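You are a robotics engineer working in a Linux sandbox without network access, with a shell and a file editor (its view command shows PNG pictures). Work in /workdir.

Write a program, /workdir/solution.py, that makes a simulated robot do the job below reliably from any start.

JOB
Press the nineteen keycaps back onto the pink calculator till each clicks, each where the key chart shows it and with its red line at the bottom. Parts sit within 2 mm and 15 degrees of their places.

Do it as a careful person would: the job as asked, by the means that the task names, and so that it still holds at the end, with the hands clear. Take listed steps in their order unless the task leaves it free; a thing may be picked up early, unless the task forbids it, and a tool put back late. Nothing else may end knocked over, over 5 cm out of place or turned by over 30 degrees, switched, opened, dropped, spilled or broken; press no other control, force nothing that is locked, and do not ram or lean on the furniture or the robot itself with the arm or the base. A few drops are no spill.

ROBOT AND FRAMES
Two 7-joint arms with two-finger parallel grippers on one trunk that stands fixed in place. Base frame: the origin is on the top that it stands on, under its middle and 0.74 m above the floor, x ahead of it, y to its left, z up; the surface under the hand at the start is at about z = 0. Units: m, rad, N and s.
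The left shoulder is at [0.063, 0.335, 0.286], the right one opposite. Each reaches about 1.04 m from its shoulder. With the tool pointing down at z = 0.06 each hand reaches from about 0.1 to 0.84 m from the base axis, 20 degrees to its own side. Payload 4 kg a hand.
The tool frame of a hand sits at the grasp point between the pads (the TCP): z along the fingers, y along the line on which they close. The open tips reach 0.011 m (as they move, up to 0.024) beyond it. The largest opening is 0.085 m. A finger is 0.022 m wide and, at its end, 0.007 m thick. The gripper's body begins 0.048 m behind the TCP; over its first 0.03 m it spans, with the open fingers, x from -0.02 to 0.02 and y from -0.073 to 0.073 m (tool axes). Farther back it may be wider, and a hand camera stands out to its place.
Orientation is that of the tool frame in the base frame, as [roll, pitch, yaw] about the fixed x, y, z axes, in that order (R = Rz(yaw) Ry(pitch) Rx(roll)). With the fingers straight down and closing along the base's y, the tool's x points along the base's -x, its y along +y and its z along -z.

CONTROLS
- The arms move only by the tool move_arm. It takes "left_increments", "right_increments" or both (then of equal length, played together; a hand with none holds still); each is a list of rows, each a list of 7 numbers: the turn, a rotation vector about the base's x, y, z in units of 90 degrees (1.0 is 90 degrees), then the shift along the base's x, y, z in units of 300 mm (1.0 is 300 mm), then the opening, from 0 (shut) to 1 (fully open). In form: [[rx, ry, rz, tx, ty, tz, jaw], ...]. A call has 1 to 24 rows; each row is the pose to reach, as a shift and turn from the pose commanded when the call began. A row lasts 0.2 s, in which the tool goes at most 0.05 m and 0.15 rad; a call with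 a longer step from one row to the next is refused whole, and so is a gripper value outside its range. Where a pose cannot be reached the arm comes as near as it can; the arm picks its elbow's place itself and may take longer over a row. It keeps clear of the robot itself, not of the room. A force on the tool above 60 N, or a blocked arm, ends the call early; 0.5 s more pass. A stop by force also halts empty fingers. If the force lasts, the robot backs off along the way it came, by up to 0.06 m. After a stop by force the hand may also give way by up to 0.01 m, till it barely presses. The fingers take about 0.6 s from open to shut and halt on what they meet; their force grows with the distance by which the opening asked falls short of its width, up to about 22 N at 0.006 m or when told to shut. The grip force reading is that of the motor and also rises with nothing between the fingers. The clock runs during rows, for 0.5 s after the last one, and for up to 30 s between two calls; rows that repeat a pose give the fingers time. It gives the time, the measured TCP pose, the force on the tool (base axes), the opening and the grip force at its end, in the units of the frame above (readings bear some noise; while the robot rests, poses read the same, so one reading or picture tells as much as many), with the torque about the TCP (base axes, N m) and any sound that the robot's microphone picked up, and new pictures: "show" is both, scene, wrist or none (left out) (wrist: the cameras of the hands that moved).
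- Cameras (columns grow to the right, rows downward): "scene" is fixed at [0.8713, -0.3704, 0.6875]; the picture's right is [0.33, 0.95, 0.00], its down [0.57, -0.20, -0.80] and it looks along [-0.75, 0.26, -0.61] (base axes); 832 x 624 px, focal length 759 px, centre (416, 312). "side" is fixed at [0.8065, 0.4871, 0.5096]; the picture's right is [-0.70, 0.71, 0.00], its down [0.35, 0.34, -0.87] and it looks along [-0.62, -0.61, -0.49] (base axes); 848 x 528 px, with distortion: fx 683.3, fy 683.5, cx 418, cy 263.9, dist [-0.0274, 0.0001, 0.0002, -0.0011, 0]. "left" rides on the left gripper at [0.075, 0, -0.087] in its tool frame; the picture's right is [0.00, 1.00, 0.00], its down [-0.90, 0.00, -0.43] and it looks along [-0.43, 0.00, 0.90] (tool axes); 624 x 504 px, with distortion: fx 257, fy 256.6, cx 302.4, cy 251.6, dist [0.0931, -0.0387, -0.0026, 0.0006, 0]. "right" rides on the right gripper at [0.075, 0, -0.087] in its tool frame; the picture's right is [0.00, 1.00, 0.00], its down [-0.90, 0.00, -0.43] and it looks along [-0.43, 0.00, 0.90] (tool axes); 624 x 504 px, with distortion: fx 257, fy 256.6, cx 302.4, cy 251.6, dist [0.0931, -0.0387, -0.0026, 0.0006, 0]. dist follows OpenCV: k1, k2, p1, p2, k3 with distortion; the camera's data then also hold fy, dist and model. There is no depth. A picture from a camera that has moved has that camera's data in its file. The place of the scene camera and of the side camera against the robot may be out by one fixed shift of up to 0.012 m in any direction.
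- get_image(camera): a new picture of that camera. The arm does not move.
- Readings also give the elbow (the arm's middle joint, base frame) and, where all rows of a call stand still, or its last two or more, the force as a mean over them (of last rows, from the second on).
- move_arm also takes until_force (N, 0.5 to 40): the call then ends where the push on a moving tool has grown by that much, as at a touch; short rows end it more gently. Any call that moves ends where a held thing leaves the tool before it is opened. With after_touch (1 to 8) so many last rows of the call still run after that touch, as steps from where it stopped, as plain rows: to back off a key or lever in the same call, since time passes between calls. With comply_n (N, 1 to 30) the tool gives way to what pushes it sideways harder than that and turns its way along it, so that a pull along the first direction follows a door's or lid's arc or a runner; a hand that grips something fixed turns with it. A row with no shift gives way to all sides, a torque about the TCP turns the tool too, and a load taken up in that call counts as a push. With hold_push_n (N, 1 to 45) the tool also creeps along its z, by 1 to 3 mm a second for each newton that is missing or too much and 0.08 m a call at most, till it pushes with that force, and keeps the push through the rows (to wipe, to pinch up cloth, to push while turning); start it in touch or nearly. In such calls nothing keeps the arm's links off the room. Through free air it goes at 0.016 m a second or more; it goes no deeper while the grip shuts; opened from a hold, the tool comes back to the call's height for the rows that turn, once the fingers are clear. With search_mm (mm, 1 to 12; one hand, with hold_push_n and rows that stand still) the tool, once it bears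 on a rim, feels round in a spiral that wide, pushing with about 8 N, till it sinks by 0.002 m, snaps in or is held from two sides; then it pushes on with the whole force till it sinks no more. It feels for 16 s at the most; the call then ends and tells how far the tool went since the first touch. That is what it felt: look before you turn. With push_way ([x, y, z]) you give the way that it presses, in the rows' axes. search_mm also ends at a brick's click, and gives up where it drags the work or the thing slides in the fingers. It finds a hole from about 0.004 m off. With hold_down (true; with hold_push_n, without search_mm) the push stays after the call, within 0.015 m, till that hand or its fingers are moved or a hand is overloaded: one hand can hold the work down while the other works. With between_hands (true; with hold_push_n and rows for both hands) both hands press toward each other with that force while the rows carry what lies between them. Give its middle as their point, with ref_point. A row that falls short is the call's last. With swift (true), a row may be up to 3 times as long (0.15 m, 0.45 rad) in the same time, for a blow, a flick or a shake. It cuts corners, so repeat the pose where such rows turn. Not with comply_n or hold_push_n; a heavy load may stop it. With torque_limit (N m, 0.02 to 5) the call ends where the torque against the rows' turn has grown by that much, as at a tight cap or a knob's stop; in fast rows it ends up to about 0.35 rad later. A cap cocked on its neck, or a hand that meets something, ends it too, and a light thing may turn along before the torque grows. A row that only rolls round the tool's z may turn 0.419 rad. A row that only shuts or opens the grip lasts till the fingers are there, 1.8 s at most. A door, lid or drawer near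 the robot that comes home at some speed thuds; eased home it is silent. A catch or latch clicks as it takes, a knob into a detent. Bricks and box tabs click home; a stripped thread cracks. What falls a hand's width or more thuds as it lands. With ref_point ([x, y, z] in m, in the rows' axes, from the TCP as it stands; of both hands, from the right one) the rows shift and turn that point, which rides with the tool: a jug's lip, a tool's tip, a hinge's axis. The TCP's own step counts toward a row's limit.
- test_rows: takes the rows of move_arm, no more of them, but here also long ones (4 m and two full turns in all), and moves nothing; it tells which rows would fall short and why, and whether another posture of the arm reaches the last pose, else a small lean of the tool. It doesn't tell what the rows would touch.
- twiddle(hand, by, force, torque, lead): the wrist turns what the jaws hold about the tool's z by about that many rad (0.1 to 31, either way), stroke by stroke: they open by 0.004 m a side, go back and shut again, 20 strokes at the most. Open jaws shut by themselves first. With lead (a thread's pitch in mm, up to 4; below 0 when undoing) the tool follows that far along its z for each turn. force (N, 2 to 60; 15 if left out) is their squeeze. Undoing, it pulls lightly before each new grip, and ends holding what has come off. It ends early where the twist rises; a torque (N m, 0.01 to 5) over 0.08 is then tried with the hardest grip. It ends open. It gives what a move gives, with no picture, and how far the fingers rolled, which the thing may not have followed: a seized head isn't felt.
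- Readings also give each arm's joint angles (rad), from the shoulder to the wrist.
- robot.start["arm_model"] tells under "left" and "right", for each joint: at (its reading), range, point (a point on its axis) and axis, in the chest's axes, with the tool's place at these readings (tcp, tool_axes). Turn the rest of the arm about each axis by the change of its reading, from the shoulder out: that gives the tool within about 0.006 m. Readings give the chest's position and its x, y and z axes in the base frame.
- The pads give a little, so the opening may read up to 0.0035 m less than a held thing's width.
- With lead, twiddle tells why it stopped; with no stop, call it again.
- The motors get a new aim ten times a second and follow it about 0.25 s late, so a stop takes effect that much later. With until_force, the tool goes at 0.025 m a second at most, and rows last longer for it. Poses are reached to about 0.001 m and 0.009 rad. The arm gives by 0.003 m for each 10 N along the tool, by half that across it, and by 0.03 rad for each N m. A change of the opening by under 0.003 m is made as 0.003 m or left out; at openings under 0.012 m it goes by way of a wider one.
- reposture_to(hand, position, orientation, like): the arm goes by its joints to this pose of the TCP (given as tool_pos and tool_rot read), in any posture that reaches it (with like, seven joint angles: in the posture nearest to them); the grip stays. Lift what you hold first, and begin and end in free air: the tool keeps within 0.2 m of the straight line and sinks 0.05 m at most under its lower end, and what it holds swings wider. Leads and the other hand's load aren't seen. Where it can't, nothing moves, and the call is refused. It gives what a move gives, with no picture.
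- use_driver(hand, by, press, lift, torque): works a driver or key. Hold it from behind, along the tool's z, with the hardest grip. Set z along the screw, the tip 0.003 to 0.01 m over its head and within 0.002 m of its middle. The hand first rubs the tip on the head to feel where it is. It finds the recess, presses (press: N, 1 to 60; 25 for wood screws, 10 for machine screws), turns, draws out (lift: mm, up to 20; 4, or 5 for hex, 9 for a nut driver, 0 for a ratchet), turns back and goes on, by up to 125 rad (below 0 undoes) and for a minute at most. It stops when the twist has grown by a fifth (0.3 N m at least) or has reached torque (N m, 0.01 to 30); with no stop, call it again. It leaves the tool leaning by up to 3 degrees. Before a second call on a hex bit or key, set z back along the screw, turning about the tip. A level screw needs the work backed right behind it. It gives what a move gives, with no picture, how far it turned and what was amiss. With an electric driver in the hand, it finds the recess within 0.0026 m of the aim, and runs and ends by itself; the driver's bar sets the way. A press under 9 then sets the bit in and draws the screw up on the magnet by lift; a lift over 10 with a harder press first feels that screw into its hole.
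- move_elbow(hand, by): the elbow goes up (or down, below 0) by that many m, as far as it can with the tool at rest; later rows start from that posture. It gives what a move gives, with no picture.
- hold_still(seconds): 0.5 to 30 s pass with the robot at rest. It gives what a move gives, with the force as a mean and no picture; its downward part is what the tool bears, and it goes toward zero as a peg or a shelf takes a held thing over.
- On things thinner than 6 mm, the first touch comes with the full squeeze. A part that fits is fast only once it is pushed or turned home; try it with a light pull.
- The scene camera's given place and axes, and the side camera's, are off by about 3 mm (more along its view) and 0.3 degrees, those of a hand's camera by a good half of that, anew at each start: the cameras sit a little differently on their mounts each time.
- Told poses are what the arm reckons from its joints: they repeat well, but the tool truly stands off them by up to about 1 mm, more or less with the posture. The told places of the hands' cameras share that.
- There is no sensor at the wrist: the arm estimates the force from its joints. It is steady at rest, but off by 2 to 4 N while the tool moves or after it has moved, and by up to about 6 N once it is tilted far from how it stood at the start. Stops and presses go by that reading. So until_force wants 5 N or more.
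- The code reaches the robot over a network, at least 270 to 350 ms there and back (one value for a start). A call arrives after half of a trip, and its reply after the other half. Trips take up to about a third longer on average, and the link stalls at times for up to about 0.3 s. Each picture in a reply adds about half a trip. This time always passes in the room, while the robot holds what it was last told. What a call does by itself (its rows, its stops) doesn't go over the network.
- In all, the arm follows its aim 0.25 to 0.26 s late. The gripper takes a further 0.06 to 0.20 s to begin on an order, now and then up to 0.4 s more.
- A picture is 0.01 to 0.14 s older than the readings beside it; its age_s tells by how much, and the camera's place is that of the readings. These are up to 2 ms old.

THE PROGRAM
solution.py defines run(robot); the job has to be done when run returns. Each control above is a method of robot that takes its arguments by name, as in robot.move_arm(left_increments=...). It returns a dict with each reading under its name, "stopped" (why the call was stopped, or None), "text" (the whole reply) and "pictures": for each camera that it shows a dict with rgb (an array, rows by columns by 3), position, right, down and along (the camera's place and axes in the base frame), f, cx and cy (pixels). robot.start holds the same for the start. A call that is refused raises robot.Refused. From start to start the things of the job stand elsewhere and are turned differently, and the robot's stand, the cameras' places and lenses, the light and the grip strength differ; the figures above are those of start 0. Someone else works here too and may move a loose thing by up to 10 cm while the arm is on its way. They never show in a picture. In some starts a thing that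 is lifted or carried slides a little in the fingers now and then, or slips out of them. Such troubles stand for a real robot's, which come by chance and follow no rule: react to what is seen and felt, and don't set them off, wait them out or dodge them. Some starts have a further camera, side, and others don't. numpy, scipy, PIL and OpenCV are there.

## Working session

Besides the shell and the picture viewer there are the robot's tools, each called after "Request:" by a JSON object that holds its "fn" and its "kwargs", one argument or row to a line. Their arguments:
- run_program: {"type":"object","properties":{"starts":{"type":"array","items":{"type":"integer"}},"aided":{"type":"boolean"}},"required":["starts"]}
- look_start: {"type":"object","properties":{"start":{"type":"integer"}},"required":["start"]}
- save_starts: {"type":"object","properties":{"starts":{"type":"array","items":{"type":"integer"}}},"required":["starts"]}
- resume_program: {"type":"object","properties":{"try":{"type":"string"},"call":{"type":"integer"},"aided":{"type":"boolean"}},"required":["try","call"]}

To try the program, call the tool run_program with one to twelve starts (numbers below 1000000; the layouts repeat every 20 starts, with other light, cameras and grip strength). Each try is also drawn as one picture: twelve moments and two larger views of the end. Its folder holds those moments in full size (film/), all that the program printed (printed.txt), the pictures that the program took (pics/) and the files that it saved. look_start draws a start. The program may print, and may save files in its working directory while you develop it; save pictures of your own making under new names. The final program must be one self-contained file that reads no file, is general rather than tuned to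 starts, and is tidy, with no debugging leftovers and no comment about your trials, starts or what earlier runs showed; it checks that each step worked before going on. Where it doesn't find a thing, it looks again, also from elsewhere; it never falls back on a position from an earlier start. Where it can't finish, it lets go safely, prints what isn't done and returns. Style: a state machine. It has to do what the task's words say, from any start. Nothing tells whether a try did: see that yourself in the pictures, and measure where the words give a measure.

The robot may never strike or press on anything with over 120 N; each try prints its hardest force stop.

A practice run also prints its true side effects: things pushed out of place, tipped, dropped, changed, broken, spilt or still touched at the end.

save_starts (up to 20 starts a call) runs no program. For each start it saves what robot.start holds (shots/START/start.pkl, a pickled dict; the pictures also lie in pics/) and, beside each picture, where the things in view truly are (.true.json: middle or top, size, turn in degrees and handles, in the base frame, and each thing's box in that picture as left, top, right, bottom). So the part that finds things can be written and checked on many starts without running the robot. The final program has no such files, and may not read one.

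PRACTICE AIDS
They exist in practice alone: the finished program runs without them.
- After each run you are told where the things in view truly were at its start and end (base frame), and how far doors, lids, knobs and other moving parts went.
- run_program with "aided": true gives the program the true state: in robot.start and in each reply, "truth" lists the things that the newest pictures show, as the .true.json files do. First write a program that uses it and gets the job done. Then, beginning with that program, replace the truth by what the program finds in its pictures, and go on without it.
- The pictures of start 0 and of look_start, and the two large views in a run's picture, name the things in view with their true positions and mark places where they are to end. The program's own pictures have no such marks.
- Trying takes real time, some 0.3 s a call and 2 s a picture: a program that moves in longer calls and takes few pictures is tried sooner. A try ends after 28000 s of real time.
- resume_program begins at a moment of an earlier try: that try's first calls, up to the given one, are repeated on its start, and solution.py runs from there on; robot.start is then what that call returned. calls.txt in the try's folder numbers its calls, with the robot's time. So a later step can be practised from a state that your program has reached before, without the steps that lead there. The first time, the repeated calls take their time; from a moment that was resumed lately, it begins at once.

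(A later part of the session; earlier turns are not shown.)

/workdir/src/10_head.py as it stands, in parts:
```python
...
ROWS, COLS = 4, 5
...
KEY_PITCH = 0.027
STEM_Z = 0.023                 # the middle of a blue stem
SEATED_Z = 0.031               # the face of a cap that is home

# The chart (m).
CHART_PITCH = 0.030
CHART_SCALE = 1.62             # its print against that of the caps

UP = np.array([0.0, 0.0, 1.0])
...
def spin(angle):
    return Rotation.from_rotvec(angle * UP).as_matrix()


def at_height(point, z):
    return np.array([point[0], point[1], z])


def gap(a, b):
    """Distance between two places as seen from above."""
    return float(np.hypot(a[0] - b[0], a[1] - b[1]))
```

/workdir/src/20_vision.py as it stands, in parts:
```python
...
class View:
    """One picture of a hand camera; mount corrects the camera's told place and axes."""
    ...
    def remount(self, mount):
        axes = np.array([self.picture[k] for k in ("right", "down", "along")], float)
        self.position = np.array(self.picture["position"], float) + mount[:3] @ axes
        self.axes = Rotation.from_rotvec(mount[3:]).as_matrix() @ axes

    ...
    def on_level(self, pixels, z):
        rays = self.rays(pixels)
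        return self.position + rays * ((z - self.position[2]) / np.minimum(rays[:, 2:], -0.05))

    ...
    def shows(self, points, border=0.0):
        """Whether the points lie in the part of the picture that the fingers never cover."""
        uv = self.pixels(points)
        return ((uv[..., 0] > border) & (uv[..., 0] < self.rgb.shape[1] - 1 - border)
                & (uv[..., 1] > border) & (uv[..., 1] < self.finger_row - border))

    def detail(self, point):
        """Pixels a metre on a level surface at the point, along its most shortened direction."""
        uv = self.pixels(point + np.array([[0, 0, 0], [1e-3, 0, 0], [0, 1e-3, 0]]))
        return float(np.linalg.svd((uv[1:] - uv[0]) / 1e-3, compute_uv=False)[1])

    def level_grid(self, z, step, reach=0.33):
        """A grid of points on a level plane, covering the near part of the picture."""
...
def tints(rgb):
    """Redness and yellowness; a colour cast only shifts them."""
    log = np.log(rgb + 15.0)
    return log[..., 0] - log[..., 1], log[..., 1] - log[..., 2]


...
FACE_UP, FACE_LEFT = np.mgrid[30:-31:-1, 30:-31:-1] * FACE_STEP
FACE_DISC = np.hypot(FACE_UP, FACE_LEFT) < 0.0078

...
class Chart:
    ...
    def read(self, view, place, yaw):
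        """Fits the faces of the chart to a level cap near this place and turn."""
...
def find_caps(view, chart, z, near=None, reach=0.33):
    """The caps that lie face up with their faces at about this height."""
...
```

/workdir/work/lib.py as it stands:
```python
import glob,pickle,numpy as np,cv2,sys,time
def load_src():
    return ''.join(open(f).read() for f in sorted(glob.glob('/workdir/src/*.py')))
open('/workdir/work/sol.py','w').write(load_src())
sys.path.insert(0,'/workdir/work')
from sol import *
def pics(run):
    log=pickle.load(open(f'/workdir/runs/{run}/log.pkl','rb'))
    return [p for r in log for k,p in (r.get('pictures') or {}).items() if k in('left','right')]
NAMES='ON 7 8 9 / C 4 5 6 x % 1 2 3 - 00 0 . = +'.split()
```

View /workdir/work/a.png

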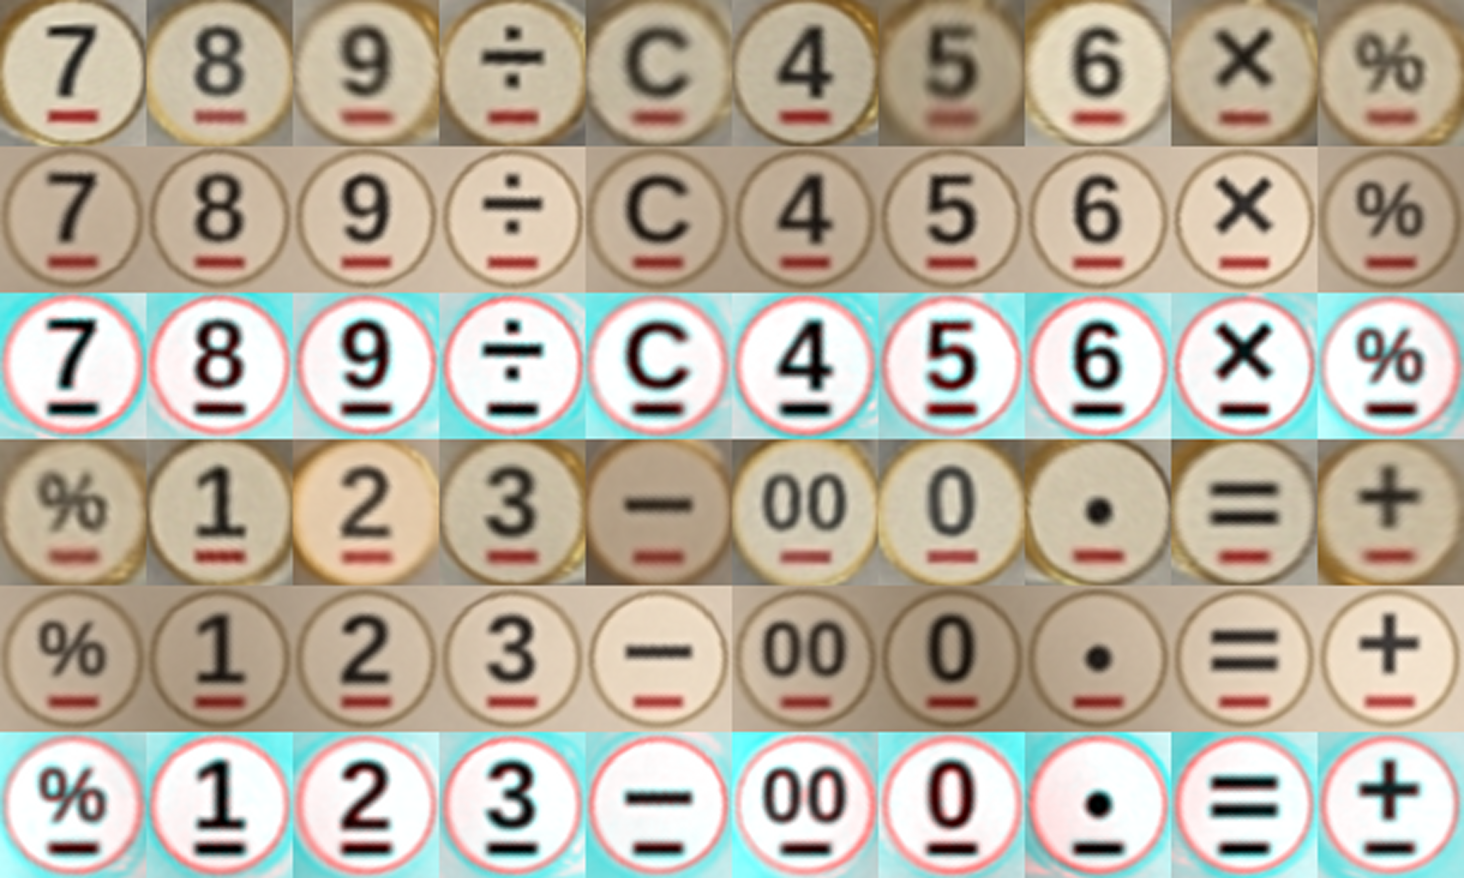

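```bash
cd /workdir; sed -i 's/^CHART_SCALE = 1.62 /CHART_SCALE = 1.57 /' src/10_head.py; sed -i 's/FACE_DISC = np.hypot(FACE_UP, FACE_LEFT) < 0.0078/FACE_DISC = np.hypot(FACE_UP, FACE_LEFT) < 0.0075/' src/20_vision.py
cat > src/30_board.py <<'E'
# ---------------------------------------------------------------------------------------------
# The keyboard
# ---------------------------------------------------------------------------------------------

KEY_OFFSETS = KEY_PITCH * np.array([((ROWS - 1) / 2 - row, (COLS - 1) / 2 - col, 0.0)
                                    for row in range(ROWS) for col in range(COLS)])


@dataclass
class Board:
    """The keyboard: the middle of its keys, and the way towards its display."""
    middle: np.ndarray
    yaw: float

    def keys(self, z):
        return at_height(self.middle, z) + KEY_OFFSETS @ spin(self.yaw).T

    def local(self, points):
        return (points - at_height(self.middle, 0.0)) @ spin(self.yaw)

    def covers(self, point, margin=0.0):
        along, across, _ = self.local(point)
        return BOARD_FRONT - margin < along < BOARD_BACK + margin and abs(across) < BOARD_SIDE + margin


@dataclass
class Sighting:
    """The keyboard as one picture shows it."""
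    board: Board
    stems: dict                 # key -> pixel of its bare stem
    caps: dict                  # key -> the cap that sits at its place
    unseen: set                 # keys in plain view that show neither


def find_pink(view):
    """The middle of the largest pink patch on the table, if it is large enough for the calculator."""
    step = 0.003
    grid = view.level_grid(0.015, step, 0.45)
    colours = view.colours(grid)
    red, yellow = tints(colours)
    seen = view.shows(grid)
    ground = seen & (colours[..., 1] > np.percentile(colours[..., 1][seen], 60))
    pink = (seen & (red - np.median(red[ground]) > 0.17) & (yellow - np.median(yellow[ground]) < 0.0)
            & (colours[..., 0] > 0.55 * np.median(colours[..., 0][ground])))
    pink = cv2.morphologyEx(pink.astype(np.uint8), cv2.MORPH_OPEN, np.ones((2, 2), np.uint8))
    pink = cv2.morphologyEx(pink, cv2.MORPH_CLOSE, np.ones((9, 9), np.uint8))
    count, labels, stats, _ = cv2.connectedComponentsWithStats(pink)
    if count < 2 or stats[1:, 4].max() * step ** 2 < 0.003:
        return None
    return grid[labels == 1 + stats[1:, 4].argmax()].mean(0)


def find_stems(view):
    """Pixels of the blue stems that stand whole and alone on their dark housings."""
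    rgb = cv2.GaussianBlur(view.rgb, (0, 0), 0.5)
    white = np.percentile(rgb[:int(view.finger_row)].reshape(-1, 3), 90, axis=0)
    blue = rgb[..., 2] / white[2] - rgb[..., 0] / white[0]
    count, labels, stats, _ = cv2.connectedComponentsWithStats((blue > 0.13).astype(np.uint8))
    stems = []
    for i in range(1, count):
        left, top, width, height, area = stats[i]
        if area < 9 or min(left, top) < 2 or left + width > blue.shape[1] - 2 or top + height > blue.shape[0] - 2:
            continue
        box = np.s_[top - 1:top + height + 1, left - 1:left + width + 1]
        peak = blue[box].max()
        weight = np.clip(blue[box] / peak * 5 - 1, 0, 1) * cv2.dilate((labels[box] == i).astype(np.uint8), None)
        v, u = np.mgrid[box]
        pixel = np.array([(weight * u).sum(), (weight * v).sum()]) / weight.sum()
        place = view.on_level(pixel, STEM_Z)[0]
        steps = view.pixels(place + np.array([[1e-3, 0, 0], [0, 1e-3, 0], [0, 0, 1e-3]])) - pixel
        outline = 25 * sum(abs(np.linalg.det(steps[list(pair)])) for pair in ((0, 1), (0, 2), (1, 2)))
        if peak > 0.2 and 0.62 < weight.sum() / outline < 1.7 and view.detail(place) > 550:
            stems.append(pixel)
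    return np.array(stems).reshape(-1, 2)


def fit_board(guess, stems, caps):
    """Moves a guess onto the stems and caps near its keys; returns it with what it matched."""
    board, at_stem, at_cap = guess, {}, {}
    for tolerance in (0.011, 0.006, 0.003, 0.0018):
        keys = board.keys(0.0)[:, :2]
        at_stem = {int(d.argmin()): i for i, stem in enumerate(stems)
                   if (d := np.linalg.norm(keys - stem[:2], axis=1)).min() < tolerance}
        at_cap = {cap.key: i for i, cap in enumerate(caps) if gap(keys[cap.key], cap.place) < tolerance}
        if len(at_stem) + len(at_cap) < 3:
            return None
        seen = np.array([stems[i][:2] for i in at_stem.values()] + [caps[i].place[:2] for i in at_cap.values()])
        model = KEY_OFFSETS[[*at_stem, *at_cap], :2]
        weight = 1 / (1 + (np.linalg.norm(seen - keys[[*at_stem, *at_cap]], axis=1) / (0.25 * tolerance)) ** 2)
        weight /= weight.sum()
        a, b = (model - weight @ model) @ [1, 1j], (seen - weight @ seen) @ [1, 1j]
        yaw = float(np.angle(weight @ (b * a.conj())))
        board = Board(at_height(weight @ seen - spin(yaw)[:2, :2] @ (weight @ model), 0.0), yaw)
    return board, at_stem, at_cap


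def find_board(view, chart, guess=None):
    """The keyboard from its bare stems and the caps on it; None unless the picture settles it."""
    pixels = find_stems(view)
    stems = view.on_level(pixels, STEM_Z) if len(pixels) else []
    caps = find_caps(view, chart, SEATED_Z, reach=0.22)
    guesses = [] if guess is None else [guess]
    guesses += [Board(cap.place - spin(cap.yaw) @ KEY_OFFSETS[cap.key], cap.yaw) for cap in caps]
    fits = [fit for fit in (fit_board(g, stems, caps) for g in guesses) if fit]
    if not fits:
        return None
    board, at_stem, at_cap = max(fits, key=lambda fit: len(fit[1]) + 1.5 * len(fit[2]))
    keys = board.keys(SEATED_Z)
    on_keys = {key: cap for key in range(len(keys)) for cap in caps if gap(cap.place, keys[key]) < 0.006}
    unseen = {key for key in np.flatnonzero(view.shows(keys, 25)) if key not in at_stem and key not in on_keys}
    astray = [s for s in stems if board.covers(s, 0.03) and min(gap(s, key) for key in keys) > 0.006]
    if len(at_stem) + len(at_cap) < 5 or astray or len(unseen) > (3 if at_cap else 0):
        return None
    return Sighting(board, {key: pixels[i] for key, i in at_stem.items()}, on_keys, unseen)


def calibrate(views, sightings):
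    """The error of a hand camera's mount, from pictures of the keyboard at different turns of the wrist."""
    marks = []
    for view, sighting in zip(views, sightings):
        caps = {key: cap for key, cap in sighting.caps.items() if cap.key == key}
        marks.append((list(sighting.stems) + list(caps), [STEM_Z] * len(sighting.stems) + [SEATED_Z] * len(caps),
                      np.array([*sighting.stems.values(), *(view.pixels(cap.place) for cap in caps.values())])))

    def misses(x):
        keys, result = Board(x[:2], x[2]).keys(0.0), [x[3:6] / 0.005, x[6:] / 0.008]
        for view, (index, heights, pixels) in zip(views, marks):
            view.remount(x[3:])
            result.append((view.pixels(keys[index] + np.outer(heights, UP)) - pixels).ravel())
        return np.concatenate(result)

    first = sightings[0].board
    fit = least_squares(misses, [*first.middle[:2], first.yaw, *np.zeros(6)], loss="soft_l1", f_scale=0.5, x_scale=1e-3)
    return fit.x[3:] if np.median(np.abs(fit.fun)) < 0.5 and np.abs(fit.x[3:6]).max() < 0.007 else None


# ---------------------------------------------------------------------------------------------
# What stands on the table
# ---------------------------------------------------------------------------------------------

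def find_standing(views):
    """Points above the table that the first picture has in common with the others (a plane sweep)."""
    first = views[0]
    size = (first.rgb.shape[1], int(first.finger_row))

    def lens(view):
        return np.array([[view.focal[0], 0, view.centre[0]], [0, view.focal[1], view.centre[1]], [0, 0, 1]])

    def texture(view):
        log = np.log(cv2.GaussianBlur(view.rgb, (0, 0), 0.7) + 25)
        fine = cv2.undistort(log - cv2.GaussianBlur(log, (0, 0), 5), lens(view), view.dist)[:size[1]]
        return np.ascontiguousarray(fine)

    images = [texture(view) for view in views]
    back = first.axes.T @ np.linalg.inv(lens(first))
    drops = 1 / np.linspace(1 / 1.2, 1 / 0.11, 90)
    costs = np.zeros((len(drops), size[1], size[0]), np.float32)
    for cost, drop in zip(costs, drops):
        for view, image in zip(views[1:], images[1:]):
            warp = lens(view) @ view.axes @ (np.eye(3) - np.outer(first.position - view.position, UP) / drop) @ back
            moved = cv2.warpPerspective(image, warp, size, flags=cv2.INTER_LINEAR | cv2.WARP_INVERSE_MAP)
            cost += cv2.blur(cv2.absdiff(moved, images[0]).sum(-1), (7, 7)) / (len(views) - 1)
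    best, lowest = costs.argmin(0), costs.min(0)
    costs[np.abs(np.arange(len(drops), dtype=np.int16)[:, None, None] - best.astype(np.int16)) <= 3] = np.inf
    contrast = cv2.blur(np.abs(images[0]).sum(-1), (7, 7))
    sure = (lowest < 0.72 * costs.min(0)) & (lowest < 0.55 * contrast) & (np.abs(images[0]).sum(-1) > 0.15)
    v, u = np.nonzero(sure)
    rays = np.c_[u, v, np.ones(len(u))] @ back.T
    points = first.position - rays * (drops[best[v, u]] / rays[:, 2])[:, None]
    points = points[(points[:, 2] > 0.022) & (np.linalg.norm(points - first.position, axis=1) < 0.45)]
    points = points[cKDTree(points).query_ball_point(points, 0.007, return_length=True) >= 20]
    return np.unique(np.round(points / 0.004), axis=0) * 0.004


E
python3 - <<'E'
s=open('/workdir/src/10_head.py').read()
s=s.replace('''
# The chart (m).''','''
# The calculator's body, from the middle of its keys (m).
BOARD_FRONT, BOARD_BACK, BOARD_SIDE = -0.059, 0.102, 0.075
DISPLAY_FRONT, DISPLAY_Z = 0.058, 0.036

# The chart (m).''')
open('/workdir/src/10_head.py','w').write(s)
E
cat > work/t6.py <<'E'
from lib import *
ims=[]
for run,s in (('006_start11',11),('006_start5',5),('006_start15',15),('002_start0',0),('003_start0',0)):
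    V=[View(p) for p in pics(run)]
    cs=[c for c in map(find_chart,V) if c and c.whole]
    if cs: ch=max(cs,key=lambda c:c.detail)
    S=[];b=None
    for i,v in enumerate(V):
        t=time.time();g=find_board(v,ch,b);pk=find_pink(v);S.append(g)
        if g: b=g.board
        print(run[4:],i,None if pk is None else pk[:2].round(3),len(find_stems(v)),g and ((g.board.middle[:2]*1e3).round(1),round(np.degrees(g.board.yaw),1),len(g.stems),list(g.caps),[int(k) for k in g.unseen]),round(time.time()-t,2))
    if run.startswith('006'):
        idx=[i for i in (11,12,13) if S[i]]
        m=calibrate([V[i] for i in idx],[S[i] for i in idx]);print('mount',m if m is None else (m*1e3).round(2))
        for i in range(7,14):
            V[i].remount(m);g=find_board(V[i],ch,b)
            if g: print('   ',(g.board.middle[:2]*1e3).round(1),round(np.degrees(g.board.yaw),2),[(g.board.local(c.place)-KEY_OFFSETS[k])[:2].round(4)*1e3 for k,c in g.caps.items()],[round(np.degrees(c.yaw-g.board.yaw),1) for c in g.caps.values()])
        t=time.time();P=find_standing(V[:3]);print('stereo',len(P),P[:,2].max(),time.time()-t)
        im=np.zeros((600,600,3),'u1')
        for p in P[np.argsort(P[:,2])]:
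            cv2.circle(im,(int(-p[1]*1000),int(650-p[0]*1000)),2,cv2.applyColorMap(np.uint8([[min(255,p[2]/0.2*255)]]),cv2.COLORMAP_JET)[0,0].tolist(),-1)
        for c in find_caps(V[0],ch,0.011): cv2.circle(im,(int(-c.place[1]*1000),int(650-c.place[0]*1000)),10,(255,255,255))
        ims.append(im)
cv2.imwrite('work/a.png',np.hstack(ims))
E
python3 work/t6.py
```

```text
start11 0 [ 0.266 -0.008] 3 None 0.23
start11 1 [0.254 0.002] 7 None 0.19
start11 2 [ 0.248 -0.005] 6 None 0.19
start11 3 [ 0.196 -0.023] 8 None 0.11
start11 4 None 1 None 0.17
start11 5 None 14 None 0.26
start11 6 None 10 None 0.19
start11 7 [0.27 0.04] 3 None 0.08
start11 8 [0.229 0.037] 19 (array([209.8,  31.8]), np.float64(0.1), 19, [0], []) 0.1
start11 9 [0.244 0.056] 9 (array([210.2,  32. ]), np.float64(0.1), 9, [0], []) 0.14
start11 10 [0.229 0.033] 19 (array([209.4,  30.1]), np.float64(0.1), 19, [0], []) 0.15
start11 11 [0.221 0.033] 19 (array([209.4,  30.2]), np.float64(0.1), 19, [0], []) 0.17
start11 12 [ 0.225 -0.006] 17 (array([208.1,  29.5]), np.float64(0.2), 17, [0], []) 0.11
start11 13 [0.27  0.028] 17 (array([208.8,  29. ]), np.float64(0.2), 17, [0], []) 0.15
mount [-1.24 -1.03 -3.39  4.97 -3.09 -1.17]
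    [208.8  30.1] 0.08 [array([-0.3, -0.2])] [np.float64(-0.4)]
    [208.5  29.9] 0.06 [array([-0.3, -0.1])] [np.float64(-0.1)]
    [208.2  30. ] 0.08 [array([-0.3, -0.1])] [np.float64(0.1)]
    [208.  30.] 0.1 [array([-0.2, -0. ])] [np.float64(-0.2)]
    [208.   29.9] 0.17 [array([-0.1,  0.4])] [np.float64(0.5)]
    [208.  30.] 0.16 [array([-0.4,  0. ])] [np.float64(-0.2)]
stereo 1190 0.128 0.9718194007873535
start5 0 [ 0.272 -0.13 ] 19 None 0.21
start5 1 [ 0.271 -0.129] 19 None 0.27
start5 2 [ 0.27  -0.132] 19 None 0.22
start5 3 [ 0.247 -0.142] 19 None 0.16
start5 4 [ 0.226 -0.156] 19 None 0.17
start5 5 [ 0.267 -0.147] 19 (array([ 249.4, -132.8]), np.float64(-1.5), 19, [0], []) 0.17
start5 6 [ 0.273 -0.158] 19 (array([ 249.5, -133.1]), np.float64(-1.4), 19, [0], []) 0.1
start5 7 None 0 None 0.09
start5 8 [ 0.305 -0.074] 0 None 0.09
start5 9 None 0 None 0.08
start5 10 [ 0.264 -0.131] 19 (array([ 248.9, -135.1]), np.float64(-1.5), 19, [0], []) 0.11
start5 11 [ 0.251 -0.121] 15 (array([ 249.2, -135.3]), np.float64(-1.6), 15, [0], []) 0.12
start5 12 [ 0.278 -0.091] 7 (array([ 252.3, -134.7]), np.float64(-1.6), 7, [0], []) 0.11
start5 13 [ 0.272 -0.121] 9 None 0.09
mount [2.03 0.17 0.85 4.81 0.78 0.69]
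    [ 250.5 -133. ] -1.52 [array([0.1, 0.1])] [np.float64(-0.0)]
    [ 250.4 -133.2] -1.61 [array([0.4, 0.1])] [np.float64(-0.3)]
    [ 250.5 -133.2] -1.56 [array([-0.1, -0. ])] [np.float64(-0.2)]
stereo 806 0.14 1.0789389610290527
start15 0 [ 0.29  -0.031] 15 None 0.22
start15 1 [ 0.279 -0.024] 18 None 0.23
start15 2 [ 0.272 -0.03 ] 16 None 0.16
start15 3 [ 0.226 -0.059] 13 None 0.11
start15 4 None 11 None 0.16
start15 5 None 19 None 0.24
start15 6 None 19 None 0.13
start15 7 [0.287 0.012] 6 (array([256. , -18.9]), np.float64(-0.2), 6, [0], []) 0.09
start15 8 [ 0.282 -0.009] 16 (array([254.8, -18.9]), np.float64(-0.0), 16, [0], []) 0.13
start15 9 [0.275 0.023] 7 (array([255. , -19.2]), np.float64(-0.4), 7, [0], []) 0.12
start15 10 [ 0.268 -0.016] 19 (array([255. , -20.7]), np.float64(-0.1), 19, [0], []) 0.14
start15 11 [ 0.25  -0.017] 18 (array([254.9, -21.1]), np.float64(-0.1), 18, [0], []) 0.16
start15 12 [ 0.275 -0.034] 19 (array([258.7, -23. ]), np.float64(-0.1), 19, [0], []) 0.1
start15 13 [ 0.287 -0.019] 19 (array([260.7, -19.5]), np.float64(-0.2), 19, [0], []) 0.16
mount [ 1.78  2.02 -0.43  3.76  4.24  2.33]
    [258.4 -20.2] -0.24 [array([-0.1, -0.2])] [np.float64(0.0)]
    [258.  -20.7] -0.13 [array([ 0.1, -0.2])] [np.float64(-0.7)]
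    [257.6 -20. ] -0.53 [array([ 0. , -0.1])] [np.float64(0.0)]
    [257.9 -20.2] -0.06 [array([-0.2, -0.1])] [np.float64(0.3)]
    [257.7 -20.3] 0.01 [array([0.1, 0. ])] [np.float64(-0.6)]
    [257.9 -20.2] -0.09 [array([0.1, 0.2])] [np.float64(-0.8)]
    [257.8 -20.3] -0.15 [array([ 0., -0.])] [np.float64(-0.1)]
stereo 844 0.128 1.0274462699890137
start0 0 [ 0.244 -0.027] 19 (array([231.5, -28.9]), np.float64(-5.3), 19, [0], []) 0.24
start0 1 [ 0.23  -0.027] 19 (array([231.7, -28.7]), np.float64(-5.3), 19, [], []) 0.14
start0 2 [ 0.211 -0.026] 17 (array([231.3, -28.5]), np.float64(-5.3), 17, [0], []) 0.11
start0 3 [ 0.228 -0.027] 19 (array([231.7, -29.1]), np.float64(-5.3), 19, [0], []) 0.11
start0 4 [ 0.232 -0.052] 19 (array([232.8, -28.5]), np.float64(-5.3), 19, [0], []) 0.13
start0 5 [ 0.253 -0.056] 19 (array([233.5, -27.4]), np.float64(-5.3), 19, [0], []) 0.13
start0 6 [ 0.215 -0.026] 18 (array([231.3, -28.9]), np.float64(-5.3), 18, [0], []) 0.15
start0 7 [ 0.223 -0.004] 19 (array([230.2, -27.8]), np.float64(-5.3), 19, [0], []) 0.14
start0 8 [0.252 0.005] 19 (array([230.4, -26.7]), np.float64(-5.3), 19, [0], []) 0.14
start0 9 [0.246 0.018] 4 (array([231.9, -28. ]), np.float64(-5.5), 4, [0], []) 0.12
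start0 10 [0.209 0.022] 5 (array([231.5, -27.6]), np.float64(-5.3), 5, [], []) 0.15
start0 11 [ 0.266 -0.072] 5 (array([232.3, -29. ]), np.float64(-5.5), 5, [], []) 0.16
start0 12 None 0 None 0.1
start0 13 [ 0.244 -0.034] 18 None 0.2
start0 0 None 4 None 0.18
start0 1 None 6 None 0.16
start0 2 None 3 None 0.11
start0 3 None 4 None 0.14
start0 4 [0.195 0.004] 15 None 0.1
start0 5 [ 0.214 -0.025] 17 (array([231.5, -28.6]), np.float64(-5.3), 17, [6], []) 0.21
start0 6 [ 0.213 -0.024] 17 (array([231.6, -28.5]), np.float64(-5.3), 17, [6], []) 0.19
start0 7 [ 0.211 -0.025] 17 (array([230.9, -29. ]), np.float64(-5.1), 17, [6], []) 0.21
start0 8 [ 0.212 -0.025] 17 (array([230.9, -28.9]), np.float64(-5.0), 17, [6], []) 0.2
start0 9 [ 0.211 -0.025] 16 (array([230.3, -28.8]), np.float64(-4.9), 16, [6], []) 0.2
start0 10 [ 0.221 -0.024] 17 (array([230.1, -28.8]), np.float64(-4.9), 17, [6], []) 0.16
```

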